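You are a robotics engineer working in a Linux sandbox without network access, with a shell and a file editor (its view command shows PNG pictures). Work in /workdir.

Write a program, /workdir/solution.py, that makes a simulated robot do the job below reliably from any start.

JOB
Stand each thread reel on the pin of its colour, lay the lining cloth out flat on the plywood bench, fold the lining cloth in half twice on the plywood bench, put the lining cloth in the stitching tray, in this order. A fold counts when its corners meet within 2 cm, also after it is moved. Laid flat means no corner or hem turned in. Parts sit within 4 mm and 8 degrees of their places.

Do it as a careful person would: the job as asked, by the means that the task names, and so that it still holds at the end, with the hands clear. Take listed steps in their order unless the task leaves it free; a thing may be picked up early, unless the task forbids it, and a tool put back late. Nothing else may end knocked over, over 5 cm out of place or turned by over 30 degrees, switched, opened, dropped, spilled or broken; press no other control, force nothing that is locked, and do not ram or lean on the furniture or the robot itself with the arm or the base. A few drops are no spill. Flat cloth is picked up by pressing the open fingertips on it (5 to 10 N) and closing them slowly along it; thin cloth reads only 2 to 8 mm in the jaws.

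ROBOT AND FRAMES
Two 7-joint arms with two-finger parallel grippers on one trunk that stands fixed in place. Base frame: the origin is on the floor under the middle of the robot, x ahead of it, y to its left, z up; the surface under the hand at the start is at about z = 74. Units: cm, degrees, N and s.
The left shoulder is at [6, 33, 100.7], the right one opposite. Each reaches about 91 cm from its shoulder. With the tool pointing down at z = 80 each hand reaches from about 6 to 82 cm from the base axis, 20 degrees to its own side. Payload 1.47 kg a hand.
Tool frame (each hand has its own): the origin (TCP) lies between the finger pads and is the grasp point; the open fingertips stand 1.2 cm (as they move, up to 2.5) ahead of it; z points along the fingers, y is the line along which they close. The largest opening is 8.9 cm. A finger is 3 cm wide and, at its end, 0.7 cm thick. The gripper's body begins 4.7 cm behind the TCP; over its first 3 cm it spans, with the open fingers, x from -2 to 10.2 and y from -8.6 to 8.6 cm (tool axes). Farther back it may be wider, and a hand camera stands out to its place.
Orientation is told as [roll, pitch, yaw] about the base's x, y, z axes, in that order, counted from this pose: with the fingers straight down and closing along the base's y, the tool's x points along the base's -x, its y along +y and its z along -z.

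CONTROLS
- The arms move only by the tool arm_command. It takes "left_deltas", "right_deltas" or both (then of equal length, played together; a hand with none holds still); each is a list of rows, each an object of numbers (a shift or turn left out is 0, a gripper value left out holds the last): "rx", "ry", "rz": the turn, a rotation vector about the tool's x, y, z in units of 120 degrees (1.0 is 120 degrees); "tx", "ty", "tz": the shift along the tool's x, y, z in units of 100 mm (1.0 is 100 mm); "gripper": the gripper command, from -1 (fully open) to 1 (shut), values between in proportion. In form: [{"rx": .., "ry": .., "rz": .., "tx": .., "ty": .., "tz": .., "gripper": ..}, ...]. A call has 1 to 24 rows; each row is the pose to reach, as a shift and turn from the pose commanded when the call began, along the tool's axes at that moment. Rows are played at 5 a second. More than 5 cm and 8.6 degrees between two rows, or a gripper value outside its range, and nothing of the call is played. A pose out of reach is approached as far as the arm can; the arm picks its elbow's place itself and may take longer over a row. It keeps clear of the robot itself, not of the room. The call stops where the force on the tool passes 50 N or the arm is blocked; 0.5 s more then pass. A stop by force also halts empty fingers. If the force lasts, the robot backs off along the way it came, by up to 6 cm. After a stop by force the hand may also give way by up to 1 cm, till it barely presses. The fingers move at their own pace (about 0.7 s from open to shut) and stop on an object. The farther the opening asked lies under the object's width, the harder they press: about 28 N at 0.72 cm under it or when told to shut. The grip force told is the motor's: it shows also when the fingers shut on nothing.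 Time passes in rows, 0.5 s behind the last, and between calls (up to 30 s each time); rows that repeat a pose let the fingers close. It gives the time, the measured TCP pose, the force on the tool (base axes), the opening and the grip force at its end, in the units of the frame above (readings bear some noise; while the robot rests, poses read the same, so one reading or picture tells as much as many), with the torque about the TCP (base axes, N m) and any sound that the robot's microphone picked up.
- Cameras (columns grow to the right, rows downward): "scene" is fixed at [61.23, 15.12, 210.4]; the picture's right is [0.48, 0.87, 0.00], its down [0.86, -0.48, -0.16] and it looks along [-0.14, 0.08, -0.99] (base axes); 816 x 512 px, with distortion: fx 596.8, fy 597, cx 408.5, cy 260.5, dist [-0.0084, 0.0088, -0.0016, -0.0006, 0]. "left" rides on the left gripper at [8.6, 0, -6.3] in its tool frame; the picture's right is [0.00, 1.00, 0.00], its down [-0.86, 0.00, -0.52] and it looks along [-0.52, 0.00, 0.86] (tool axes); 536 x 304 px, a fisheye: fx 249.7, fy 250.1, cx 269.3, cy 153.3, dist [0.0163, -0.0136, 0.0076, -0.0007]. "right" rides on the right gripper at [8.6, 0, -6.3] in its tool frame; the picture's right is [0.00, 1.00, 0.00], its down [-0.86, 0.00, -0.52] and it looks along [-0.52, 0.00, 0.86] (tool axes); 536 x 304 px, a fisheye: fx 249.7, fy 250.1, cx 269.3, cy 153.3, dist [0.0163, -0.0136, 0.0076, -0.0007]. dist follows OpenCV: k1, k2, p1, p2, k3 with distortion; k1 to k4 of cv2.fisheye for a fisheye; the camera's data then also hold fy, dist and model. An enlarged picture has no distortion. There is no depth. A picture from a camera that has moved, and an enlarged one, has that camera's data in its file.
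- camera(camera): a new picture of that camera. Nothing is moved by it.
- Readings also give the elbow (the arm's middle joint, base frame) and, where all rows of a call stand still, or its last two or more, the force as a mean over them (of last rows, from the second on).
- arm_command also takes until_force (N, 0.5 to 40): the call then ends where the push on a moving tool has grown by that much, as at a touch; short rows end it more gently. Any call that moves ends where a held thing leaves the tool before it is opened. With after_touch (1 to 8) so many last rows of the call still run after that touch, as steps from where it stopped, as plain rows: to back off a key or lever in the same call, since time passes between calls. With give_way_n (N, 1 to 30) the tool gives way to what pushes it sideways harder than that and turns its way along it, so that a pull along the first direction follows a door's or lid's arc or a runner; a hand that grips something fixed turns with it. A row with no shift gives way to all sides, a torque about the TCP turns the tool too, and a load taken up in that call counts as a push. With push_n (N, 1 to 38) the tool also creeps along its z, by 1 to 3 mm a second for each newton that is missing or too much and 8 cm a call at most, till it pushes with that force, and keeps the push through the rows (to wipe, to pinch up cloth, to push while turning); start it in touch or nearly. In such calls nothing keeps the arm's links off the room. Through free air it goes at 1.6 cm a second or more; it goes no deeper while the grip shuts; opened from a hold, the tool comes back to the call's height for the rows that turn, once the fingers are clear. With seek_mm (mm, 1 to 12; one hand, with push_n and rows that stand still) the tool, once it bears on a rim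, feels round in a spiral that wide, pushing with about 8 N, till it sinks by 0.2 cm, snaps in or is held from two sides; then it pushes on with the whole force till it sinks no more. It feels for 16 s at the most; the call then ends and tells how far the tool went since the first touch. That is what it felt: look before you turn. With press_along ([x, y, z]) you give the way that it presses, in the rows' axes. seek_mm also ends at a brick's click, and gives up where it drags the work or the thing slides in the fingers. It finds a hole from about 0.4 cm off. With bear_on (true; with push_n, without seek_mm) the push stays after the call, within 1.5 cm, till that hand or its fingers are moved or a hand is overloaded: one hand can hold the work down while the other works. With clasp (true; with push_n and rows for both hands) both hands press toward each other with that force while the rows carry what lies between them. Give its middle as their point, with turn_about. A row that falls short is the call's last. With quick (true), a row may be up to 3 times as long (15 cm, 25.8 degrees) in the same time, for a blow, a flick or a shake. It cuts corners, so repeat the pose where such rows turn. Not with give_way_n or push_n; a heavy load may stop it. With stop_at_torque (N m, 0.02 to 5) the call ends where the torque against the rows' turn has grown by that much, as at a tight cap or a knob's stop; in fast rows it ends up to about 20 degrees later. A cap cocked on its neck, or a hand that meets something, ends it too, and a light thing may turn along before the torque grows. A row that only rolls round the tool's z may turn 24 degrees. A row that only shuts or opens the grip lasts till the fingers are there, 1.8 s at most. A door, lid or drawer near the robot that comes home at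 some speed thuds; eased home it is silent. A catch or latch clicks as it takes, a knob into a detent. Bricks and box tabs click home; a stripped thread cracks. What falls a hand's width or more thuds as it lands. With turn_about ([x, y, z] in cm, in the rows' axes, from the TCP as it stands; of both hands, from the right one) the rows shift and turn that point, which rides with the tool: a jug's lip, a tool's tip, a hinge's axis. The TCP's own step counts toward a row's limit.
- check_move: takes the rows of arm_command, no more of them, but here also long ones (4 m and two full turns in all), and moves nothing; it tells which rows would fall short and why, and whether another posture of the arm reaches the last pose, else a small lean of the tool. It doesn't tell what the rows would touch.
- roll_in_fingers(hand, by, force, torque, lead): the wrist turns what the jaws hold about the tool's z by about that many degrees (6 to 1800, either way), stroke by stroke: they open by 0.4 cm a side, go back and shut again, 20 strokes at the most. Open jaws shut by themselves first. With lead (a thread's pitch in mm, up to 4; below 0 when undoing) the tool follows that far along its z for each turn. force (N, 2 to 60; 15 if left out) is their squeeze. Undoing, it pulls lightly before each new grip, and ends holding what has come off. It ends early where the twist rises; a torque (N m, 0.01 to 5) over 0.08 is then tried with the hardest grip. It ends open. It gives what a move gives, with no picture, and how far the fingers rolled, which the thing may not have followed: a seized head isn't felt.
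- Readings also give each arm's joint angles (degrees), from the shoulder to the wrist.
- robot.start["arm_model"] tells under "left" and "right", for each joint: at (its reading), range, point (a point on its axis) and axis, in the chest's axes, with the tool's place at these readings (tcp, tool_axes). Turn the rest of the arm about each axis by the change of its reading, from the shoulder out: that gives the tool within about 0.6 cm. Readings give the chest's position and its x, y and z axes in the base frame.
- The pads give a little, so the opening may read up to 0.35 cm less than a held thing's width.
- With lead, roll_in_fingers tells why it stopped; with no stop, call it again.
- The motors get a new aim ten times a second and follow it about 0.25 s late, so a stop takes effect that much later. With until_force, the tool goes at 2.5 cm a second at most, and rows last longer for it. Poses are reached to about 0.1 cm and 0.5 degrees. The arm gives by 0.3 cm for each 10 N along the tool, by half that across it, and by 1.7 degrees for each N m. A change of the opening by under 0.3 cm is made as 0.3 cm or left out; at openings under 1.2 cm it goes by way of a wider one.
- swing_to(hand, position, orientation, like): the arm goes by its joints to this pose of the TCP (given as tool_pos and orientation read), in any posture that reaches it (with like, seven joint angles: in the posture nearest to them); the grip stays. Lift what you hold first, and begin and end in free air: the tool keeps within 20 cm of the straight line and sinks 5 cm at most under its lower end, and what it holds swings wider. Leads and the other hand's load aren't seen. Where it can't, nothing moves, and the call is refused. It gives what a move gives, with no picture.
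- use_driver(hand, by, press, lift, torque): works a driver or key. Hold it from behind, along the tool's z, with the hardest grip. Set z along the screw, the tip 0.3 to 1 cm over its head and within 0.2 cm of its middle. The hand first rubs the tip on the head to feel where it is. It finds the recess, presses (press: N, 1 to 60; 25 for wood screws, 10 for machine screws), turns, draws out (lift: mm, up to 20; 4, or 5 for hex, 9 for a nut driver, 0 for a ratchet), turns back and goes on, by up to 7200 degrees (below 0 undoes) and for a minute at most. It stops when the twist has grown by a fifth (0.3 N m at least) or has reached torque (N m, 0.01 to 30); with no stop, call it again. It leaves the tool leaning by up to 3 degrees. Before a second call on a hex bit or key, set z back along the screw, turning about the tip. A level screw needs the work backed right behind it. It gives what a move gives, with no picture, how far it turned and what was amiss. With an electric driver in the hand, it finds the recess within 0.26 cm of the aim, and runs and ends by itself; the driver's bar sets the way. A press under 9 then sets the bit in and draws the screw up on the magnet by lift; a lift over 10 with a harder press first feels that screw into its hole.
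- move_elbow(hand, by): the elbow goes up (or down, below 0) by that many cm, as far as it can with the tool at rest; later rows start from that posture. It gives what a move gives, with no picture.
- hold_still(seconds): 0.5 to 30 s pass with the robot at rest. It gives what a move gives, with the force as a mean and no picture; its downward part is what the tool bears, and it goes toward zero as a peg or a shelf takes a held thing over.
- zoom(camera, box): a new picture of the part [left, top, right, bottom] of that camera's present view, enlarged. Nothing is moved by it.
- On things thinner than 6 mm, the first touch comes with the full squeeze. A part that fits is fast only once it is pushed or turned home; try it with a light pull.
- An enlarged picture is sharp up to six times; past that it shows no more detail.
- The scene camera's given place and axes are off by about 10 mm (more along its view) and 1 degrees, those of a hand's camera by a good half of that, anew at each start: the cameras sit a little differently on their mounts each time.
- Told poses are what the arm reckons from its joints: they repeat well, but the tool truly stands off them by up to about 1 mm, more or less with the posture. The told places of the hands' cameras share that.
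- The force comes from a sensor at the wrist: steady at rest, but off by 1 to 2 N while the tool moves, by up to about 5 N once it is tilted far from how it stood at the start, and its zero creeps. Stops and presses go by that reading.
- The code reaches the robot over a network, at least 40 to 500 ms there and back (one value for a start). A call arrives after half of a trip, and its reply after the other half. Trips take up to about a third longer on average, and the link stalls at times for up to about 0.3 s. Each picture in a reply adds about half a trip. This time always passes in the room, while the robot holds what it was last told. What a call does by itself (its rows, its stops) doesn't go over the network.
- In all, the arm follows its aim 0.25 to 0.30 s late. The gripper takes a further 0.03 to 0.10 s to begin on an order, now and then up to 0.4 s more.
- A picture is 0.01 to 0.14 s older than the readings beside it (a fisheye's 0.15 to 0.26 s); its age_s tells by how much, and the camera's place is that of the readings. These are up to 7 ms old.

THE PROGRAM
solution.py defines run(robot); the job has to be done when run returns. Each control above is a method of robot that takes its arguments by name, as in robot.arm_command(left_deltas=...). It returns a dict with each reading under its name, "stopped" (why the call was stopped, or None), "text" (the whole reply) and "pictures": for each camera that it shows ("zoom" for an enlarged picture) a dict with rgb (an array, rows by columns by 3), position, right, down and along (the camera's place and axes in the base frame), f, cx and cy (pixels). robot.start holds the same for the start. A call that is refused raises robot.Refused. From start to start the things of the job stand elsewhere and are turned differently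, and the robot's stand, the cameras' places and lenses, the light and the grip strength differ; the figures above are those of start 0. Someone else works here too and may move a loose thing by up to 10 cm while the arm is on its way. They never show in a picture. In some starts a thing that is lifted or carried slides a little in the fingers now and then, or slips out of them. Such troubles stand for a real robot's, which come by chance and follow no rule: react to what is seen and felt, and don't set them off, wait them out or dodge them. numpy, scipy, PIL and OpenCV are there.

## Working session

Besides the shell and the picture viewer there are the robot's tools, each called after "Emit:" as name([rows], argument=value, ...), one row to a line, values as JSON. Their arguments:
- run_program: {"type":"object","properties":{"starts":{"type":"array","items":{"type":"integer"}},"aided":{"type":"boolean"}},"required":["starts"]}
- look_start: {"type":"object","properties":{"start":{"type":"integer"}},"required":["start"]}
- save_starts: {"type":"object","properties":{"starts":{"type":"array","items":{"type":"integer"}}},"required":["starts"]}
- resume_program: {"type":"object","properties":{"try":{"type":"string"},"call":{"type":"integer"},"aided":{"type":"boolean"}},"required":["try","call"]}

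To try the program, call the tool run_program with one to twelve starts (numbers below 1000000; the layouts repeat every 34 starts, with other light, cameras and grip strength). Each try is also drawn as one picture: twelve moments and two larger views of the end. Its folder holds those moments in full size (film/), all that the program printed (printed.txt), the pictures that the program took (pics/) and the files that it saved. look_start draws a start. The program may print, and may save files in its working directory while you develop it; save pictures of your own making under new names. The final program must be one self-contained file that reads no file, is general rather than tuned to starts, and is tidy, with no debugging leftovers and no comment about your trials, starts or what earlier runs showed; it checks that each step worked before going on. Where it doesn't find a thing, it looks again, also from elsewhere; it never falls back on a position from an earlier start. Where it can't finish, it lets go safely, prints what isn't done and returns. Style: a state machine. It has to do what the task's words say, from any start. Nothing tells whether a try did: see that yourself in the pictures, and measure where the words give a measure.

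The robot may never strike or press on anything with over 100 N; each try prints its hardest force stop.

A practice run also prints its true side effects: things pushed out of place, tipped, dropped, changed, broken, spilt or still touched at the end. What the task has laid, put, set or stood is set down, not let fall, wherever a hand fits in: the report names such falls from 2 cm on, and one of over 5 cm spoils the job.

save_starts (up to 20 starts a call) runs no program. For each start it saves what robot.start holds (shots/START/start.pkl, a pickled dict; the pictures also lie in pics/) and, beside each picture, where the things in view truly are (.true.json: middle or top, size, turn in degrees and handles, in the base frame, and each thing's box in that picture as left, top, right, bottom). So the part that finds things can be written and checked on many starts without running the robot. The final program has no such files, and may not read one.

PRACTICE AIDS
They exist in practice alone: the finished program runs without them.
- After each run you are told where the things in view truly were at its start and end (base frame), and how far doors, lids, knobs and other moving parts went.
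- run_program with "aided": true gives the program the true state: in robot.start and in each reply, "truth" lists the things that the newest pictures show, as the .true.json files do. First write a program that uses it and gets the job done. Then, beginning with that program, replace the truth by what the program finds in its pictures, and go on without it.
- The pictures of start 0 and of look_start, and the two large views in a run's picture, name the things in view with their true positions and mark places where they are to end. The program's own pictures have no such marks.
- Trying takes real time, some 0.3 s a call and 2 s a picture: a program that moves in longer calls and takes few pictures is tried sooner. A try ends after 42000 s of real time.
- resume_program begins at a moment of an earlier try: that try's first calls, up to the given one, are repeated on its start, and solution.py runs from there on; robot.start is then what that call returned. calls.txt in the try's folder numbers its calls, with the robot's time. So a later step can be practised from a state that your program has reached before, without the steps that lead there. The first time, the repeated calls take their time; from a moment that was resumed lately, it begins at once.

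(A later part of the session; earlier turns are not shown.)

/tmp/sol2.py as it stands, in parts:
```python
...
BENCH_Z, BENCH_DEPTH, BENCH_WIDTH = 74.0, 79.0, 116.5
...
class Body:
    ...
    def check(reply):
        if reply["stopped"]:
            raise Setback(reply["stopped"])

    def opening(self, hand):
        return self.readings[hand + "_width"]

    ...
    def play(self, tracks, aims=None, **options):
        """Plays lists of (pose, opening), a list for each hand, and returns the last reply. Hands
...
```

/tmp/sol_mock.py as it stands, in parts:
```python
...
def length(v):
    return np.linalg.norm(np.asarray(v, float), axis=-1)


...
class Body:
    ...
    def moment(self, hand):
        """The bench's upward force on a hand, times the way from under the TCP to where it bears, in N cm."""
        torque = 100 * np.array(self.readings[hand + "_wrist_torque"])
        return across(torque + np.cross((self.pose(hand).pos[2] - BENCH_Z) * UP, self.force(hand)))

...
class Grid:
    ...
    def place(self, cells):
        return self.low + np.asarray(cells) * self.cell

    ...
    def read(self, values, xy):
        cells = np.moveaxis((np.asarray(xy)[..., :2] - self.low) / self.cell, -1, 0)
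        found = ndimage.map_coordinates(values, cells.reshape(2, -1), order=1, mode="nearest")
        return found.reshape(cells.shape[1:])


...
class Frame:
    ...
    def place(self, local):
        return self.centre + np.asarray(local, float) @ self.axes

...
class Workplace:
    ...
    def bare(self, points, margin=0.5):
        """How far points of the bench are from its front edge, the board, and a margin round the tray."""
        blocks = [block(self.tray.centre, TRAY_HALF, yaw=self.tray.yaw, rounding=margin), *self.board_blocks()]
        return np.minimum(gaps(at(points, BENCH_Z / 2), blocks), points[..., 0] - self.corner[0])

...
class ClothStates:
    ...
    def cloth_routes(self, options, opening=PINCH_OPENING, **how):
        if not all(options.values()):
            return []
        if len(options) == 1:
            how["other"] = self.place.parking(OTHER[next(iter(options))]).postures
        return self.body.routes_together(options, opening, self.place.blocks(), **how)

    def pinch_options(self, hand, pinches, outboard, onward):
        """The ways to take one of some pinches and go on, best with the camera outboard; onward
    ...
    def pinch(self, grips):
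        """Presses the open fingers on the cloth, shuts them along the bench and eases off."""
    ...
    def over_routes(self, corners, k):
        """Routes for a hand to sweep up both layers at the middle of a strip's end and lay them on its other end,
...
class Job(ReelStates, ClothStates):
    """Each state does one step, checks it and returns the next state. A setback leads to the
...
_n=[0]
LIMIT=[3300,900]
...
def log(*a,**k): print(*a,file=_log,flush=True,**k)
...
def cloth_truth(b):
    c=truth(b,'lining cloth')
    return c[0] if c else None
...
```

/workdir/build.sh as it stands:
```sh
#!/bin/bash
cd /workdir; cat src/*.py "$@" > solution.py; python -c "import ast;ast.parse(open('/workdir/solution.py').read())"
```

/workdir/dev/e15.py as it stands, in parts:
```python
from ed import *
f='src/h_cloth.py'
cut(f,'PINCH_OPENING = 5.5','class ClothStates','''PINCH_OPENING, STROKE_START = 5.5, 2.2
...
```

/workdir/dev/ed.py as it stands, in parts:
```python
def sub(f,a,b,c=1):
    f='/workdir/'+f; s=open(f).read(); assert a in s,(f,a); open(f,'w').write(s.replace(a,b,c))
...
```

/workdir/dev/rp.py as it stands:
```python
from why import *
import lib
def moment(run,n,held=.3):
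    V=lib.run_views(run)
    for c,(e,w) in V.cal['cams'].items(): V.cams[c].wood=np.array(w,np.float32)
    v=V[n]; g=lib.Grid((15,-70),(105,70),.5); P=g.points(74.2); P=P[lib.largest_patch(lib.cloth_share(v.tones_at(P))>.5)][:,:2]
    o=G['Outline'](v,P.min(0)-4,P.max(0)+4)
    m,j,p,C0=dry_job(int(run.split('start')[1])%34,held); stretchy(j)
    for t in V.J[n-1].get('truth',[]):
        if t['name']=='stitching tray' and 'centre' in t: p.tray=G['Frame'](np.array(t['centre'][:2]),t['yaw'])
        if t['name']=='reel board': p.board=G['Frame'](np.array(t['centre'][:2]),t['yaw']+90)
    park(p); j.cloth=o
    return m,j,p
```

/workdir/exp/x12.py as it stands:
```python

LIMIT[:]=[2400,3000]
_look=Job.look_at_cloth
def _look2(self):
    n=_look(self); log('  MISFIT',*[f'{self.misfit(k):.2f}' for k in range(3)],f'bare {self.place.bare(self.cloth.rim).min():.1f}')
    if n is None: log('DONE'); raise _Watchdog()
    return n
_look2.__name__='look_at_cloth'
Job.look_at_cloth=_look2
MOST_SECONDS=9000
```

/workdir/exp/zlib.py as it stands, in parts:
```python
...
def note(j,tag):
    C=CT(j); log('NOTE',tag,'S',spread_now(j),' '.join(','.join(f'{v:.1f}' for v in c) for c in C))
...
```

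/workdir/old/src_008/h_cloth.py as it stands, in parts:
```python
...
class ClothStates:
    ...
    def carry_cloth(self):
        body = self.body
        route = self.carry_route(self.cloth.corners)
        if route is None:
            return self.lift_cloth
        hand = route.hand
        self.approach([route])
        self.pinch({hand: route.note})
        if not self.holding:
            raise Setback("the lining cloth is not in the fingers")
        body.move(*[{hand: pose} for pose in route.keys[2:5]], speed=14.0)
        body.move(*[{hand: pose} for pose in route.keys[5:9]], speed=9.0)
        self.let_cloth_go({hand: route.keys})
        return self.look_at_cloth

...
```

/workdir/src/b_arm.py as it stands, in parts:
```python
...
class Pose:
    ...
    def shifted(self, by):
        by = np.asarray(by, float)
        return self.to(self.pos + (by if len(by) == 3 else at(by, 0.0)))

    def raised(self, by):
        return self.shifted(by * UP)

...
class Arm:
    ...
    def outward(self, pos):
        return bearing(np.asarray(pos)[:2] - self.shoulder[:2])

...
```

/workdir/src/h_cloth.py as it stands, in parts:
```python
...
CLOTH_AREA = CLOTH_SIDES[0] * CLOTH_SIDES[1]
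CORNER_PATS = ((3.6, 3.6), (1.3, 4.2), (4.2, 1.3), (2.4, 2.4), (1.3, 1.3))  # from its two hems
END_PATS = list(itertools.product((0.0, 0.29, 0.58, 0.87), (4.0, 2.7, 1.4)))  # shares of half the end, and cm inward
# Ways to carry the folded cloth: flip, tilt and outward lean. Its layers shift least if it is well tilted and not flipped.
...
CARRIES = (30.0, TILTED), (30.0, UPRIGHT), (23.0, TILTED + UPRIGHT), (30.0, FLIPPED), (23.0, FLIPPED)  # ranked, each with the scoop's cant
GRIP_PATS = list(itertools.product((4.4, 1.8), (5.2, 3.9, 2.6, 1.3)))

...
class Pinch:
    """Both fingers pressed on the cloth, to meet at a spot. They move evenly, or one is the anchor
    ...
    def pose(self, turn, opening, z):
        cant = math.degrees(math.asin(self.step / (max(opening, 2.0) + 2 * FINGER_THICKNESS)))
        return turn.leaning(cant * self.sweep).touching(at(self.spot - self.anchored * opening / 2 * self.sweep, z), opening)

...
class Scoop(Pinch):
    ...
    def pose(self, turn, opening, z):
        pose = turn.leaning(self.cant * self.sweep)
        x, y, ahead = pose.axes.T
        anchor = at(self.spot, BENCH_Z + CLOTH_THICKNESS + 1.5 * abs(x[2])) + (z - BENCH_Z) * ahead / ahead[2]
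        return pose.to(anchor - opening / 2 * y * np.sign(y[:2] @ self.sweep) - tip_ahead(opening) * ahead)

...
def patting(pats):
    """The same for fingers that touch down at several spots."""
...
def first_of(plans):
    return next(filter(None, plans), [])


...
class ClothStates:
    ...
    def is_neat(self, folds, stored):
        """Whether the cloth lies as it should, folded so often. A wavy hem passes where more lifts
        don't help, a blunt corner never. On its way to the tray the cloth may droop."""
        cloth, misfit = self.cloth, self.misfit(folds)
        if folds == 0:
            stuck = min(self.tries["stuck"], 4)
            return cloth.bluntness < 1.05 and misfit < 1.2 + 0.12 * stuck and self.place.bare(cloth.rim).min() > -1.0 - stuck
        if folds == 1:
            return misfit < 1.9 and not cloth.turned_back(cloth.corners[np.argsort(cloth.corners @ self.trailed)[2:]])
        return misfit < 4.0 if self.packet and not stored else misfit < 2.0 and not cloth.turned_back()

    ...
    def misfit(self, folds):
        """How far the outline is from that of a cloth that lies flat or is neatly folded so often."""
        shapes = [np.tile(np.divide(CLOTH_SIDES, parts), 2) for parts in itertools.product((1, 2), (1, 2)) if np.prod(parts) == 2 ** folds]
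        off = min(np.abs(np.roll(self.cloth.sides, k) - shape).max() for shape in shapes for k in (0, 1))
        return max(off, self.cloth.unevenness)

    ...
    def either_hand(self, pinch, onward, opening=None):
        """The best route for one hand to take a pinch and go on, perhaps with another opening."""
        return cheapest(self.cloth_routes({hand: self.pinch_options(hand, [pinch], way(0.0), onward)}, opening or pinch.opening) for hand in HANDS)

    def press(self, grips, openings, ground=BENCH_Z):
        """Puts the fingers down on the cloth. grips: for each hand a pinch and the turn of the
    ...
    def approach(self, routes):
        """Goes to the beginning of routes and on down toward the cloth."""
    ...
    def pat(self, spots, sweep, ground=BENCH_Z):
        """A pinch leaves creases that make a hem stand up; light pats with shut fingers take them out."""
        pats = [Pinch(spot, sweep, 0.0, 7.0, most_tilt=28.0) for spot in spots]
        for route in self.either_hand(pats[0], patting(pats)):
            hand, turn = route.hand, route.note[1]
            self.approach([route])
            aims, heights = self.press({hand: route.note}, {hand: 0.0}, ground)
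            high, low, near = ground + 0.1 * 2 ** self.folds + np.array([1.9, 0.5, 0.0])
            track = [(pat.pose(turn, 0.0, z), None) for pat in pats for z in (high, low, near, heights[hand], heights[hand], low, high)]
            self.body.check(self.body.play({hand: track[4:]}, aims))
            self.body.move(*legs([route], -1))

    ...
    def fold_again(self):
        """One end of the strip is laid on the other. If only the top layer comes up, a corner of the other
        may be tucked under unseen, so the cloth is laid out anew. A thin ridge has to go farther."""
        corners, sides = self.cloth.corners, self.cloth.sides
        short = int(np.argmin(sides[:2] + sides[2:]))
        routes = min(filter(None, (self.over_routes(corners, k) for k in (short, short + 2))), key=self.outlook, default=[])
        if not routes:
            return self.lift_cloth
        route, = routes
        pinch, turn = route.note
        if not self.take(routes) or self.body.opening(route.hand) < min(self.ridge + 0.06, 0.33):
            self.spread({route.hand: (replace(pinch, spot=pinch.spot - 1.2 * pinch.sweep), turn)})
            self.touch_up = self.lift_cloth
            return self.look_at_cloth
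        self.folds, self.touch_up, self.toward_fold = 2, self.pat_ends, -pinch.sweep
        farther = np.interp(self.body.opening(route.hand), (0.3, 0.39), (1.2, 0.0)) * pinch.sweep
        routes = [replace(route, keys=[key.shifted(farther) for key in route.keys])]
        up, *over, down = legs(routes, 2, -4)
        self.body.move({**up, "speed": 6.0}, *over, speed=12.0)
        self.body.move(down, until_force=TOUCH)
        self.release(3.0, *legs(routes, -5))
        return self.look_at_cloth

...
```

```bash
cd /workdir; ./build.sh exp/dbg.py; cp solution.py /tmp/sol_mock.py; cd dev; cat > k5.py <<'E'
from rp import *
for a in sys.argv[2:]:
    s,n=a.split('#'); m,j,p=moment(f'{sys.argv[1]}_start{s}',int(n)); j.trailed=np.array([-1.,0])
    c,sd=j.cloth.corners,j.cloth.sides; short=int(np.argmin(sd[:2]+sd[2:])); o=[]
    for k in(short,short+2):
        for h in('left','right'):
            j.either_hand=lambda pinch,onward,opening=None:j.cloth_routes({h:j.pinch_options(h,[pinch],G['way'](0.),onward)},opening or pinch.opening)
            r=j.over_routes(c,k)
            o.append(f"{h[0]}{G['bearing'](r[0].note[0].sweep):+.0f} p{r[0].price:.0f} o{r[0].note[0].opening:.1f} t{length(r[0].note[1].lean):.0f} L{length(r[0].keys[-2].lean):.0f}" if r else h[0]+' -')
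    print(a,*o,sep=' | ',flush=True)
E
(SOL=/tmp/sol_mock.py timeout 100 python k5.py 112 219#239 216#355 206#169 210#202 226#214 207#179 &
SOL=/tmp/sol_mock.py timeout 100 python k5.py 112 232#309 220#148 211#241 233#171 235#447 218#147; wait) 2>&1 | cut -c1-200
```

```text
232#309 | l+91 p17 o6.3 t16 L34 | r+91 p163 o6.3 t7 L7 | l-90 p16 o6.3 t16 L34 | r -
219#239 | l - | r+92 p90 o6.3 t0 L0 | l - | r-91 p88 o6.3 t7 L16
220#148 | l+91 p34 o6.3 t16 L34 | r+91 p136 o6.3 t16 L16 | l-91 p7 o6.3 t7 L31 | r-91 p81 o6.3 t16 L22
216#355 | l+91 p10 o6.3 t7 L31 | r+91 p90 o6.3 t0 L0 | l-91 p30 o6.3 t0 L15 | r-91 p2 o6.3 t0 L30
211#241 | l - | r+90 p112 o6.3 t0 L0 | l - | r-91 p107 o6.3 t0 L0
206#169 | l+91 p7 o6.3 t7 L31 | r+91 p90 o6.3 t0 L0 | l-91 p30 o6.3 t0 L15 | r-91 p0 o6.3 t0 L30
233#171 | l+91 p16 o6.3 t16 L34 | r+91 p79 o6.3 t16 L22 | l-90 p39 o6.3 t7 L17 | r-90 p10 o6.3 t7 L31
210#202 | l+92 p16 o6.3 t16 L34 | r+92 p90 o6.3 t0 L0 | l-90 p71 o6.3 t7 L31 | r-90 p66 o6.3 t0 L30
235#447 | l+92 p48 o6.3 t16 L22 | r+92 p86 o6.3 t7 L17 | l-91 p73 o6.3 t7 L16 | r-91 p39 o6.3 t0 L30
226#214 | l+92 p10 o6.3 t7 L31 | r+92 p90 o6.3 t0 L0 | l-92 p30 o6.3 t0 L15 | r-92 p34 o6.3 t0 L30
218#147 | l+91 p0 o6.3 t0 L30 | r+91 p60 o6.3 t0 L15 | l-91 p30 o6.3 t0 L15 | r-91 p0 o6.3 t0 L30
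207#179 | l+92 p46 o6.3 t16 L34 | r+92 p169 o6.3 t16 L16 | l-91 p76 o6.3 t16 L22 | r -
```

```bash
cd /workdir/dev; cat > e113.py <<'E'
from ed import *
f='h_cloth'
sub(f,'(2.4, 2.4), (1.3, 1.3))  # from','(2.4, 2.4), (1.3, 1.3), (0.25, 0.25))  # from')
sub(f,'(0.0, 0.29, 0.58, 0.87), (4.0, 2.7, 1.4)))','(0.0, 0.3, 0.6, 0.9), (4.0, 2.7, 1.4, 0.3)))')
sub(f,'(4.4, 1.8), (5.2, 3.9, 2.6, 1.3)))','(4.0, 1.2), (5.2, 3.9, 2.6, 1.4, 0.3)))')
sub(f,'''        """A pinch leaves creases that make a hem stand up; light pats with shut fingers take them out."""
        pats = [Pinch(spot, sweep, 0.0, 7.0, most_tilt=28.0) for spot in spots]
        for route in self.either_hand(pats[0], patting(pats)):
''','''        """A pinch leaves creases that make a hem stand up; light pats with shut fingers take them out.
        The last is for a corner's very tip, if there is room; the fingers come to it low, which bends it outward."""
        pats = [Pinch(spot, sweep, 0.0, 7.0, most_tilt=28.0) for spot in spots]
        for route in first_of(self.either_hand(pats[0], patting(some)) for some in (pats, pats[:-1])):
''')
sub(f,'''            track = [(pat.pose(turn, 0.0, z), None) for pat in pats for z in (high, low, near, heights[hand], heights[hand], low, high)]
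            self.body.check(self.body.play({hand: track[4:]}, aims))
''','''            track = [(key.raised(z - BENCH_Z), None) for key in route.keys[2:-1] for z in (high, low, near, heights[hand], heights[hand], low, high)]
            self.body.check(self.body.play({hand: track[4:-8] + [track[-9]] + track[-6:]}, aims))
''')
sub(f,'''            hand, turn = route.hand, route.note[1]
            self.approach([route])
            aims, heights = self.press({hand: route.note}, {hand: 0.0}, ground)''','''            hand = route.hand
            self.approach([route])
            aims, heights = self.press({hand: route.note}, {hand: 0.0}, ground)''')
sub(f,'''so the cloth is laid out anew. A thin ridge has to go farther."""''','''so the cloth is laid out anew."""''')
sub(f,'< min(self.ridge + 0.06, 0.33):','< np.clip(1.85 * self.ridge, 0.325, 0.365):')
sub(f,'''        farther = np.interp(self.body.opening(route.hand), (0.3, 0.39), (1.2, 0.0)) * pinch.sweep
        routes = [replace(route, keys=[key.shifted(farther) for key in route.keys])]
''','')
sub(f,'''A wavy hem passes where more lifts
        don't help, a blunt corner never.''','''A wavy hem passes where more lifts
        don't help, a turned corner never.''')
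sub(f,'cloth.bluntness < 1.05 and','cloth.bluntness < 1.05 + 0.04 * stuck and')
E
PYTHONPATH=. python e113.py; cat ed.py; grep -n "def touching" -A12 ../src/b_arm.py; grep -n "def raised" -A3 ../src/b_arm.py; diff ../old/src_112/h_cloth.py ../src/h_cloth.py | head -70
```

```text
def sub(f,a,b,c=1):
    f='/workdir/'+f; s=open(f).read(); assert a in s,(f,a); open(f,'w').write(s.replace(a,b,c))
def cut(f,a,b,new):
    f='/workdir/'+f; s=open(f).read(); i=s.index(a); j=s.index(b,i) if b else len(s); open(f,'w').write(s[:i]+new+s[j:])
66:    def touching(self, point, opening=0.0):
67-        """The same turn, with the fingertips over a point and their lowest corner at its height."""
68-        x, y, z = self.axes.T
69-        return self.to(point + (1.5 * abs(x[2]) + (opening / 2 + 0.7) * abs(y[2])) * UP - tip_ahead(opening) * z)
70-
71-    def turned(self, angle, about):
72-        """Turned about an upright line through a point."""
73-        turn = turning(angle * UP)
74-        return Pose(about + turn @ (self.pos - about), self.heading + angle, tuple(turn[:2, :2] @ self.lean))
75-
76-    def leaning(self, by):
77-        return replace(self, lean=tuple(np.add(self.lean, by)))
78-
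60:    def raised(self, by):
61-        return self.shifted(by * UP)
62-
63-    def at_height(self, z):Traceback (most recent call last):
  File "/workdir/dev/e113.py", line 3, in <module>
    sub(f,'(2.4, 2.4), (1.3, 1.3))  # from','(2.4, 2.4), (1.3, 1.3), (0.25, 0.25))  # from')
    ~~~^^^^^^^^^^^^^^^^^^^^^^^^^^^^^^^^^^^^^^^^^^^^^^^^^^^^^^^^^^^^^^^^^^^^^^^^^^^^^^^^^^^^^
  File "/workdir/dev/ed.py", line 2, in sub
    f='/workdir/'+f; s=open(f).read(); assert a in s,(f,a); open(f,'w').write(s.replace(a,b,c))
                       ~~~~^^^
FileNotFoundError: [Errno 2] No such file or directory: '/workdir/h_cloth'
```

```bash
cd /workdir/dev; python - <<'E'
s=open('e113.py').read()
s=s.replace("f='h_cloth'","f='src/h_cloth.py'").replace("(4.0, 1.2), (5.2","(4.2, 1.4), (5.2")
s=s.replace('''The last is for a corner's very tip, if there is room; the fingers come to it low, which bends it outward."""
        pats = [Pinch(spot, sweep, 0.0, 7.0, most_tilt=28.0) for spot in spots]
        for route in first_of(self.either_hand(pats[0], patting(some)) for some in (pats, pats[:-1])):''','''The last is for a corner's tip: the fingers come to it low, to bend it outward. Short of room, they keep farther in."""
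        choices = ([Pinch(spot + inset * sweep, sweep, 0.0, 7.0, most_tilt=28.0) for spot in spots] for inset in (0.0, 1.1))
        for route in first_of(self.either_hand(pats[0], patting(pats)) for pats in choices):''')
open('e113.py','w').write(s)
E
PYTHONPATH=. python e113.py; diff ../old/src_112/h_cloth.py ../src/h_cloth.py | grep '^>' ; cd ..; cat > exp/x13.py <<'E'

LIMIT[0]=1230
_neat=Job.is_neat
def _loose(self,folds,stored):
    ok=_neat(self,folds,stored); m=self.misfit(folds)
    if not ok and (folds==0 and self.cloth.bluntness<1.3 and m<1.7 and self.place.bare(self.cloth.rim).min()>-2 or folds==1 and m<1.9):
        log('  NOTE loose'); return True
    return ok
Job.is_neat=_loose
_pat=Job.pat
def _patted(self,*a):
    z=lambda:(np.array(cloth_truth(self.body)['own_corners'])[:,2]-74.1).round(1) if cloth_truth(self.body) else None
    z0,n=z(),_n[0]; _pat(self,*a); log('  PAT',len(a[0]),_n[0]-n,z0,z())
Job.pat=_patted
E
./build.sh exp/dbg.py; cp solution.py /tmp/sol_mock.py; cd dev; FIRST="(0,)" SOL=/tmp/sol_mock.py timeout 60 python dry12.py 2 2>&1 | tail -3 | cut -c1-200; cd ..; ./build.sh exp/dbg.py exp/quick.py exp/x12.py exp/x13.py; cp -r src old/src_113
```

```text
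> CORNER_PATS = ((3.6, 3.6), (1.3, 4.2), (4.2, 1.3), (2.4, 2.4), (1.3, 1.3), (0.25, 0.25))  # from its two hems
> END_PATS = list(itertools.product((0.0, 0.3, 0.6, 0.9), (4.0, 2.7, 1.4, 0.3)))  # shares of half the end, and cm inward
> GRIP_PATS = list(itertools.product((4.2, 1.4), (5.2, 3.9, 2.6, 1.4, 0.3)))
>         don't help, a turned corner never. On its way to the tray the cloth may droop."""
>             return cloth.bluntness < 1.05 + 0.04 * stuck and misfit < 1.2 + 0.12 * stuck and self.place.bare(cloth.rim).min() > -1.0 - stuck
>         """A pinch leaves creases that make a hem stand up; light pats with shut fingers take them out.
>         The last is for a corner's tip: the fingers come to it low, to bend it outward. Short of room, they keep farther in."""
>         choices = ([Pinch(spot + inset * sweep, sweep, 0.0, 7.0, most_tilt=28.0) for spot in spots] for inset in (0.0, 1.1))
>         for route in first_of(self.either_hand(pats[0], patting(pats)) for pats in choices):
>             hand = route.hand
>             track = [(key.raised(z - BENCH_Z), None) for key in route.keys[2:-1] for z in (high, low, near, heights[hand], heights[hand], low, high)]
>             self.body.check(self.body.play({hand: track[4:-8] + [track[-9]] + track[-6:]}, aims))
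>         may be tucked under unseen, so the cloth is laid out anew."""
>         if not self.take(routes) or self.body.opening(route.hand) < np.clip(1.85 * self.ridge, 0.325, 0.365):
2 | 24 | patlrll(2s) | f1D n1 [37.  2.]/90 free2(1s) | f2 14 r l0 room1.9 L30 s5 | p[-3. 12.]o8 | D30 r l0 room2.2 y-2 (0, 45, 0) L0 s0 r1.6(3s)
```

Emit:
run_program(starts=[218,233,220,219,216,1,25,13,32,10,15,29], aided=true)

```text
start 218: the program ran to its end; ended at 705 s after 303 calls; force stops 0; side effects: none; picture: runs/113_start218/film.png
truly, at the start (base frame, cm): stitching tray middle [71.5, -23.4, 76.7], turned -133.0 degrees; thread reel middle [54.2, 33.7, 76.8], turned -138.0 degrees; thread reel middle [71.9, 31.2, 76.8], turned 104.0 degrees; thread reel middle [43.2, 44.2, 77.7], turned -94.0 degrees; thread reel middle [49.4, 43.8, 77.7], turned -94.0 degrees; thread reel middle [38.8, 54.9, 76.8], turned -135.0 degrees; lining cloth middle [54.2, 18.5, 76.3], its own corners [[57.8, 22.8, 74.1], [64.3, 15.1, 74.5], [49.4, 7.2, 74.1], [44.0, 27.8, 74.1]], 27% lying open; plywood bench top [64.5, 5.7, 74.0], turned -90.0 degrees; stitching tray top [68.9, -21.0, 74.5], turned -133.0 degrees; reel board middle [43.2, 44.2, 74.4], turned -94.0 degrees
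truly, at the end (base frame, cm): 
WATCHDOG

start 233: the program ran to its end; ended at 487 s after 203 calls; force stops 0; side effects: lining is still touched; picture: runs/113_start233/film.png
truly, at the start (base frame, cm): stitching tray middle [54.1, -30.9, 76.7], turned -40.0 degrees; thread reel middle [24.7, 54.2, 76.8], turned -15.0 degrees; thread reel middle [35.0, 22.7, 76.8], turned -2.0 degrees; thread reel middle [40.7, 38.8, 77.7], turned -104.0 degrees; thread reel middle [46.7, 37.2, 77.7], turned -104.0 degrees; thread reel middle [48.6, 53.7, 76.8], turned 105.0 degrees; lining cloth middle [43.0, 4.6, 76.0], its own corners [[47.5, 11.3, 74.1], [55.6, 0.9, 74.8], [41.5, -7.4, 74.1], [28.6, 15.7, 74.1]], 33% lying open; plywood bench top [59.5, 0.7, 74.0], turned -90.0 degrees; stitching tray top [51.8, -33.6, 74.5], turned -40.0 degrees; reel board middle [40.7, 38.8, 74.4], turned -104.0 degrees
truly, at the end (base frame, cm): stitching tray middle [53.9, -31.5, 76.7], turned -39.0 degrees; thread reel middle [24.7, 54.2, 76.8], turned -15.0 degrees; thread reel middle [52.2, 48.9, 76.8], turned 10.0 degrees; thread reel middle [40.7, 38.8, 77.7], turned -104.0 degrees; thread reel middle [46.7, 37.2, 77.7], turned -104.0 degrees; thread reel middle [48.6, 53.7, 76.8], turned 105.0 degrees; lining cloth middle [50.8, 12.5, 75.0], its own corners [[66.9, 34.8, 74.4], [36.5, 32.7, 77.4], [38.2, -10.2, 76.8], [69.9, -7.6, 75.1]], 85% lying open; plywood bench top [59.5, 0.7, 74.0], turned -90.0 degrees; stitching tray top [51.7, -34.2, 74.5], turned -39.0 degrees; reel board middle [40.7, 38.8, 74.4], turned -104.0 degrees
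WATCHDOG

start 220: the program ran to its end; ended at 533 s after 218 calls; force stops 0; side effects: lining is still touched; picture: runs/113_start220/film.png
truly, at the start (base frame, cm): stitching tray middle [60.2, -31.7, 76.7], turned 52.0 degrees; thread reel middle [30.5, 18.9, 76.8], turned 131.0 degrees; thread reel middle [52.1, 28.1, 76.8], turned -127.0 degrees; thread reel middle [45.3, 37.1, 77.7], turned -93.0 degrees; thread reel middle [51.5, 36.8, 77.7], turned -93.0 degrees; thread reel middle [56.7, 16.7, 76.8], turned 38.0 degrees; lining cloth middle [45.2, 1.7, 76.5], its own corners [[49.3, 5.8, 74.1], [55.1, -4.2, 74.1], [38.0, -8.0, 74.1], [39.7, 13.0, 74.1]], 26% lying open; plywood bench top [64.5, -4.3, 74.0], turned -90.0 degrees; stitching tray top [63.0, -33.8, 74.5], turned 52.0 degrees; reel board middle [45.3, 37.1, 74.4], turned -93.0 degrees
truly, at the end (base frame, cm): stitching tray middle [60.2, -31.7, 76.7], turned 52.0 degrees; thread reel middle [46.1, 47.0, 76.8], turned -53.0 degrees; thread reel middle [52.0, 46.9, 76.8], turned 47.0 degrees; thread reel middle [45.3, 37.1, 77.7], turned -93.0 degrees; thread reel middle [51.5, 36.8, 77.7], turned -93.0 degrees; thread reel middle [57.9, 46.9, 76.8], turned 71.0 degrees; lining cloth middle [46.4, 13.1, 74.2], its own corners [[28.1, 33.7, 74.8], [64.3, 34.1, 76.1], [64.4, -8.4, 74.8], [28.1, -6.9, 74.2]], 96% lying open; plywood bench top [64.5, -4.3, 74.0], turned -90.0 degrees; stitching tray top [63.0, -33.8, 74.5], turned 52.0 degrees; reel board middle [45.3, 37.1, 74.4], turned -93.0 degrees
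WATCHDOG

start 219: the program ran to its end; ended at 546 s after 244 calls; force stops 0; side effects: lining is still touched; picture: runs/113_start219/film.png
truly, at the start (base frame, cm): stitching tray middle [50.8, -33.0, 76.7], turned -87.0 degrees; thread reel middle [32.4, 17.8, 76.8], turned 32.0 degrees; thread reel middle [46.3, 15.1, 76.8], turned -138.0 degrees; thread reel middle [38.5, 31.4, 77.7], turned -89.0 degrees; thread reel middle [44.6, 31.6, 77.7], turned -89.0 degrees; thread reel middle [25.2, 23.5, 76.8], turned -121.0 degrees; lining cloth middle [45.4, -3.4, 76.1], its own corners [[51.3, 2.8, 74.1], [56.0, -7.7, 74.1], [42.2, -14.9, 74.1], [33.3, 7.3, 74.1]], 28% lying open; plywood bench top [59.5, -9.3, 74.0], turned -90.0 degrees; stitching tray top [47.3, -33.2, 74.5], turned -87.0 degrees; reel board middle [38.4, 31.4, 74.4], turned -89.0 degrees
truly, at the end (base frame, cm): stitching tray middle [50.8, -33.0, 76.7], turned -87.0 degrees; thread reel middle [64.0, 40.9, 76.8], turned 144.0 degrees; thread reel middle [58.0, 41.0, 76.8], turned -105.0 degrees; thread reel middle [38.5, 31.4, 77.7], turned -89.0 degrees; thread reel middle [44.6, 31.6, 77.7], turned -89.0 degrees; thread reel middle [51.9, 40.9, 76.8], turned 80.0 degrees; lining cloth middle [39.7, 5.8, 74.9], its own corners [[25.9, -13.6, 77.9], [23.7, 19.8, 79.0], [57.7, 27.4, 74.8], [62.0, -8.3, 74.1]], 84% lying open; plywood bench top [59.5, -9.3, 74.0], turned -90.0 degrees; stitching tray top [47.3, -33.2, 74.5], turned -87.0 degrees; reel board middle [38.4, 31.4, 74.4], turned -89.0 degrees
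WATCHDOG

start 216: the program ran to its end; ended at 507 s after 222 calls; force stops 0; side effects: lining is still touched; picture: runs/113_start216/film.png
truly, at the start (base frame, cm): stitching tray middle [72.5, -31.7, 76.7], turned 169.0 degrees; thread reel middle [52.7, 17.9, 76.8], turned 156.0 degrees; thread reel middle [46.8, 21.6, 76.8], turned 67.0 degrees; thread reel middle [42.5, 38.3, 77.7], turned -102.0 degrees; thread reel middle [48.5, 37.0, 77.7], turned -102.0 degrees; thread reel middle [36.3, 42.1, 77.7], turned -136.0 degrees; lining cloth middle [50.1, -1.8, 76.1], its own corners [[54.4, 3.2, 74.1], [59.9, -4.1, 77.0], [45.2, -12.0, 74.0], [39.7, 7.4, 74.1]], 28% lying open; plywood bench top [64.5, -4.3, 74.0], turned -90.0 degrees; stitching tray top [73.2, -28.3, 74.5], turned 169.0 degrees; reel board middle [42.5, 38.3, 74.4], turned -102.0 degrees
truly, at the end (base frame, cm): stitching tray middle [72.5, -31.7, 76.7], turned 169.0 degrees; thread reel middle [46.0, 48.4, 76.8], turned -31.0 degrees; thread reel middle [52.0, 48.4, 76.8], turned -125.0 degrees; thread reel middle [42.5, 38.3, 77.7], turned -102.0 degrees; thread reel middle [48.5, 37.0, 77.7], turned -102.0 degrees; thread reel middle [36.3, 42.1, 77.7], turned -136.0 degrees; lining cloth middle [72.9, -27.6, 75.8], its own corners [[77.9, -18.6, 81.5], [78.0, -18.9, 81.2], [78.4, -18.4, 80.7], [78.5, -19.3, 79.8]], 23% lying open; plywood bench top [64.5, -4.3, 74.0], turned -90.0 degrees; stitching tray top [73.2, -28.3, 74.5], turned 169.0 degrees; reel board middle [42.5, 38.3, 74.4], turned -102.0 degrees
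WATCHDOG

start 1: the program ran to its end; ended at 538 s after 233 calls; force stops 0; side effects: lining is still touched; picture: runs/113_start1/film.png
truly, at the start (base frame, cm): stitching tray middle [49.8, -31.4, 76.7], turned 142.0 degrees; thread reel middle [60.0, 44.4, 76.8], turned 102.0 degrees; thread reel middle [37.0, 21.7, 76.8], turned 14.0 degrees; thread reel middle [39.5, 40.7, 77.7], turned -90.0 degrees; thread reel middle [45.7, 40.7, 77.7], turned -90.0 degrees; thread reel middle [28.6, 26.9, 76.8], turned -53.0 degrees; lining cloth middle [42.3, 7.8, 76.5], its own corners [[47.6, 14.5, 75.9], [52.7, 5.0, 77.3], [40.4, -3.3, 74.1], [28.0, 16.1, 74.1]], 26% lying open; plywood bench top [59.5, 0.7, 74.0], turned -90.0 degrees; stitching tray top [51.9, -28.6, 74.5], turned 142.0 degrees; reel board middle [39.5, 40.7, 74.4], turned -90.0 degrees
truly, at the end (base frame, cm): stitching tray middle [49.8, -31.4, 76.7], turned 142.0 degrees; thread reel middle [60.0, 44.4, 76.8], turned 102.0 degrees; thread reel middle [58.0, 50.9, 76.8], turned 117.0 degrees; thread reel middle [39.5, 40.7, 77.7], turned -90.0 degrees; thread reel middle [45.7, 40.7, 77.7], turned -90.0 degrees; thread reel middle [51.8, 50.8, 76.8], turned 103.0 degrees; lining cloth middle [72.6, 15.0, 98.3], its own corners [[75.8, 32.7, 76.8], [74.1, -3.8, 77.8], [72.0, -3.1, 116.5], [71.7, 33.7, 116.4]], 11% lying open; plywood bench top [59.5, 0.7, 74.0], turned -90.0 degrees; stitching tray top [51.9, -28.6, 74.5], turned 142.0 degrees
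WATCHDOG

start 25: the program ran to its end; ended at 541 s after 230 calls; force stops 0; side effects: lining is still touched; picture: runs/113_start25/film.png
truly, at the start (base frame, cm): stitching tray middle [61.5, -39.6, 76.7], turned -100.0 degrees; thread reel middle [65.5, 43.1, 76.8], turned -119.0 degrees; thread reel middle [56.0, 47.1, 76.8], turned -56.0 degrees; thread reel middle [42.3, 35.7, 77.7], turned -94.0 degrees; thread reel middle [48.4, 35.2, 77.7], turned -94.0 degrees; thread reel middle [35.4, 23.5, 76.8], turned 75.0 degrees; lining cloth middle [44.4, 5.8, 76.2], its own corners [[48.8, 7.6, 74.1], [51.1, -2.8, 77.3], [35.4, -4.2, 74.1], [36.7, 20.6, 74.1]], 28% lying open; plywood bench top [59.5, -4.3, 74.0], turned -90.0 degrees; stitching tray top [58.1, -39.0, 74.5], turned -100.0 degrees; reel board middle [42.3, 35.7, 74.4], turned -94.0 degrees
truly, at the end (base frame, cm): stitching tray middle [61.5, -39.6, 76.7], turned -100.0 degrees; thread reel middle [65.5, 43.1, 76.8], turned -119.0 degrees; thread reel middle [56.0, 47.1, 76.8], turned -56.0 degrees; thread reel middle [42.3, 35.7, 77.7], turned -94.0 degrees; thread reel middle [48.4, 35.2, 77.7], turned -94.0 degrees; thread reel middle [45.8, 46.8, 76.8], turned -166.0 degrees; lining cloth middle [63.3, 4.9, 76.0], its own corners [[52.3, -4.1, 74.2], [69.4, 20.7, 77.1], [63.5, 13.5, 75.7], [49.2, -9.6, 74.5]], 30% lying open; plywood bench top [59.5, -4.3, 74.0], turned -90.0 degrees; stitching tray top [58.1, -39.0, 74.5], turned -100.0 degrees; reel board middle [42.3, 35.7, 74.4], turned -94.0 degrees
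WATCHDOG

start 13: the program ran to its end; ended at 518 s after 231 calls; force stops 0; side effects: lining is still touched; picture: runs/113_start13/film.png
truly, at the start (base frame, cm): stitching tray middle [56.1, -23.8, 76.7], turned -84.0 degrees; thread reel middle [45.4, 55.4, 76.8], turned -98.0 degrees; thread reel middle [53.4, 29.1, 76.8], turned -127.0 degrees; thread reel middle [46.7, 44.2, 77.7], turned -91.0 degrees; thread reel middle [52.9, 44.1, 77.7], turned -91.0 degrees; thread reel middle [33.0, 28.0, 76.8], turned 43.0 degrees; lining cloth middle [50.4, 11.6, 76.1], its own corners [[56.4, 17.8, 74.1], [61.0, 7.3, 74.1], [47.2, 0.1, 74.1], [38.3, 22.3, 74.1]], 28% lying open; plywood bench top [64.5, 5.7, 74.0], turned -90.0 degrees; stitching tray top [52.7, -24.1, 74.5], turned -84.0 degrees; reel board middle [46.7, 44.2, 74.4], turned -91.0 degrees
truly, at the end (base frame, cm): stitching tray middle [56.1, -23.8, 76.7], turned -84.0 degrees; thread reel middle [45.4, 55.4, 76.8], turned -98.0 degrees; thread reel middle [58.2, 53.9, 76.8], turned -100.0 degrees; thread reel middle [46.7, 44.2, 77.7], turned -91.0 degrees; thread reel middle [52.9, 44.1, 77.7], turned -91.0 degrees; thread reel middle [51.9, 54.0, 76.8], turned 80.0 degrees; lining cloth middle [54.8, 19.7, 109.1], its own corners [[54.0, 33.2, 121.7], [55.5, 0.4, 119.7], [53.0, 10.7, 84.5], [50.5, 38.8, 95.0]], 10% lying open; plywood bench top [64.5, 5.7, 74.0], turned -90.0 degrees; stitching tray top [52.7, -24.1, 74.5], turned -84.0 degrees
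WATCHDOG

start 32: the program ran to its end; ended at 500 s after 200 calls; force stops 0; side effects: lining is still touched; picture: runs/113_start32/film.png
truly, at the start (base frame, cm): stitching tray middle [53.0, -10.6, 76.7], turned 7.0 degrees; thread reel middle [38.1, 61.0, 76.8], turned -121.0 degrees; thread reel middle [36.0, 69.9, 76.8], turned 132.0 degrees; thread reel middle [47.3, 54.0, 77.7], turned -86.0 degrees; thread reel middle [53.5, 54.4, 77.7], turned -86.0 degrees; thread reel middle [64.6, 64.7, 76.8], turned -42.0 degrees; lining cloth middle [45.6, 24.1, 76.3], its own corners [[49.5, 28.9, 74.1], [55.7, 19.3, 74.1], [38.7, 12.8, 74.1], [34.6, 36.5, 74.1]], 29% lying open; plywood bench top [64.5, 15.7, 74.0], turned -90.0 degrees; stitching tray top [53.5, -14.0, 74.5], turned 7.0 degrees; reel board middle [47.3, 54.0, 74.4], turned -86.0 degrees
truly, at the end (base frame, cm): stitching tray middle [53.0, -10.6, 76.7], turned 7.0 degrees; thread reel middle [38.1, 61.0, 76.8], turned -121.0 degrees; thread reel middle [36.0, 69.9, 76.8], turned 132.0 degrees; thread reel middle [47.3, 54.0, 77.7], turned -86.0 degrees; thread reel middle [53.5, 54.4, 77.7], turned -86.0 degrees; thread reel middle [64.6, 64.7, 76.8], turned -42.0 degrees; lining cloth middle [44.6, 30.7, 74.6], its own corners [[72.7, 31.5, 74.1], [42.1, 31.0, 74.0], [19.0, 28.8, 71.9], [40.4, 35.8, 75.4]], 35% lying open; plywood bench top [64.5, 15.7, 74.0], turned -90.0 degrees; stitching tray top [53.5, -14.0, 74.5], turned 7.0 degrees; reel board middle [47.3, 54.0, 74.4], turned -86.0 degrees
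WATCHDOG

start 10: the program ran to its end; ended at 540 s after 220 calls; force stops 0; side effects: lining is still touched; picture: runs/113_start10/film.png
truly, at the start (base frame, cm): stitching tray middle [53.4, -29.0, 76.7], turned -71.0 degrees; thread reel middle [32.6, 40.7, 77.7], turned -40.0 degrees; thread reel middle [65.8, 20.1, 76.8], turned 164.0 degrees; thread reel middle [40.7, 43.2, 77.7], turned -100.0 degrees; thread reel middle [46.8, 42.1, 77.7], turned -100.0 degrees; thread reel middle [50.6, 25.6, 76.8], turned -79.0 degrees; lining cloth middle [45.4, 6.7, 76.1], its own corners [[51.3, 12.8, 74.1], [56.0, 2.3, 74.1], [42.2, -4.9, 74.1], [33.3, 17.3, 74.1]], 28% lying open; plywood bench top [59.5, 0.7, 74.0], turned -90.0 degrees; stitching tray top [50.1, -30.1, 74.5], turned -71.0 degrees; reel board middle [40.7, 43.2, 74.4], turned -100.0 degrees
truly, at the end (base frame, cm): stitching tray middle [53.4, -29.0, 76.7], turned -71.0 degrees; thread reel middle [32.6, 40.7, 77.7], turned -40.0 degrees; thread reel middle [58.2, 53.0, 76.8], turned -163.0 degrees; thread reel middle [40.7, 43.2, 77.7], turned -100.0 degrees; thread reel middle [46.8, 42.1, 77.7], turned -100.0 degrees; thread reel middle [52.2, 53.0, 76.8], turned -45.0 degrees; lining cloth middle [47.1, 14.2, 75.3], its own corners [[44.4, 30.5, 74.5], [44.5, 35.1, 74.5], [26.8, -0.7, 74.1], [54.1, -6.6, 74.7]], 57% lying open; plywood bench top [59.5, 0.7, 74.0], turned -90.0 degrees; stitching tray top [50.1, -30.1, 74.5], turned -71.0 degrees; reel board middle [40.7, 43.2, 74.4], turned -100.0 degrees
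WATCHDOG

start 15: the program ran to its end; ended at 523 s after 242 calls; force stops 0; side effects: none; picture: runs/113_start15/film.png
truly, at the start (base frame, cm): stitching tray middle [50.8, -33.0, 76.7], turned -87.0 degrees; thread reel middle [32.4, 17.8, 76.8], turned 32.0 degrees; thread reel middle [46.3, 15.1, 76.8], turned -138.0 degrees; thread reel middle [38.5, 31.4, 77.7], turned -89.0 degrees; thread reel middle [44.6, 31.6, 77.7], turned -89.0 degrees; thread reel middle [25.2, 23.5, 76.8], turned -121.0 degrees; lining cloth middle [45.4, -3.4, 76.1], its own corners [[51.3, 2.8, 74.1], [56.0, -7.7, 74.1], [42.2, -14.9, 74.1], [33.3, 7.3, 74.1]], 28% lying open; plywood bench top [59.5, -9.3, 74.0], turned -90.0 degrees; stitching tray top [47.3, -33.2, 74.5], turned -87.0 degrees; reel board middle [38.4, 31.4, 74.4], turned -89.0 degrees
truly, at the end (base frame, cm): stitching tray middle [50.8, -33.0, 76.7], turned -87.0 degrees; thread reel middle [64.1, 41.1, 76.8], turned 144.0 degrees; thread reel middle [57.8, 41.0, 76.8], turned -104.0 degrees; thread reel middle [38.5, 31.4, 77.7], turned -89.0 degrees; thread reel middle [44.6, 31.6, 77.7], turned -89.0 degrees; thread reel middle [52.1, 41.4, 76.8], turned 82.0 degrees; lining cloth middle [46.0, -30.3, 74.8], its own corners [[56.2, -21.6, 75.8], [55.9, -21.6, 74.7], [55.8, -20.5, 74.7], [55.9, -21.2, 75.7]], 26% lying open; plywood bench top [59.5, -9.3, 74.0], turned -90.0 degrees; stitching tray top [47.3, -33.2, 74.5], turned -87.0 degrees; reel board middle [38.4, 31.4, 74.4], turned -89.0 degrees
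WATCHDOG

start 29: the program ran to its end; ended at 506 s after 220 calls; force stops 0; side effects: lining is still touched; picture: runs/113_start29/film.png
truly, at the start (base frame, cm): stitching tray middle [54.1, -30.9, 76.7], turned -40.0 degrees; thread reel middle [24.7, 54.2, 76.8], turned -15.0 degrees; thread reel middle [35.0, 22.7, 76.8], turned -2.0 degrees; thread reel middle [40.7, 38.8, 77.7], turned -104.0 degrees; thread reel middle [46.7, 37.2, 77.7], turned -104.0 degrees; thread reel middle [48.6, 53.7, 76.8], turned 105.0 degrees; lining cloth middle [43.0, 4.6, 76.0], its own corners [[47.5, 11.3, 74.1], [55.6, 0.9, 74.8], [41.5, -7.4, 74.1], [28.6, 15.7, 74.1]], 33% lying open; plywood bench top [59.5, 0.7, 74.0], turned -90.0 degrees; stitching tray top [51.8, -33.6, 74.5], turned -40.0 degrees; reel board middle [40.7, 38.8, 74.4], turned -104.0 degrees
truly, at the end (base frame, cm): stitching tray middle [54.1, -30.9, 76.7], turned -40.0 degrees; thread reel middle [24.7, 54.2, 76.8], turned -15.0 degrees; thread reel middle [52.0, 49.2, 76.8], turned 8.0 degrees; thread reel middle [40.7, 38.8, 77.7], turned -104.0 degrees; thread reel middle [46.7, 37.3, 77.7], turned -104.0 degrees; thread reel middle [48.6, 53.7, 76.8], turned 105.0 degrees; lining cloth middle [38.5, 11.0, 74.3], its own corners [[42.5, -8.7, 76.7], [42.6, -7.0, 74.0], [48.2, 32.2, 74.1], [44.7, 32.2, 74.2]], 49% lying open; plywood bench top [59.5, 0.7, 74.0], turned -90.0 degrees; stitching tray top [51.8, -33.6, 74.5], turned -40.0 degrees; reel board middle [40.7, 38.8, 74.4], turned -104.0 degrees
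WATCHDOG
```

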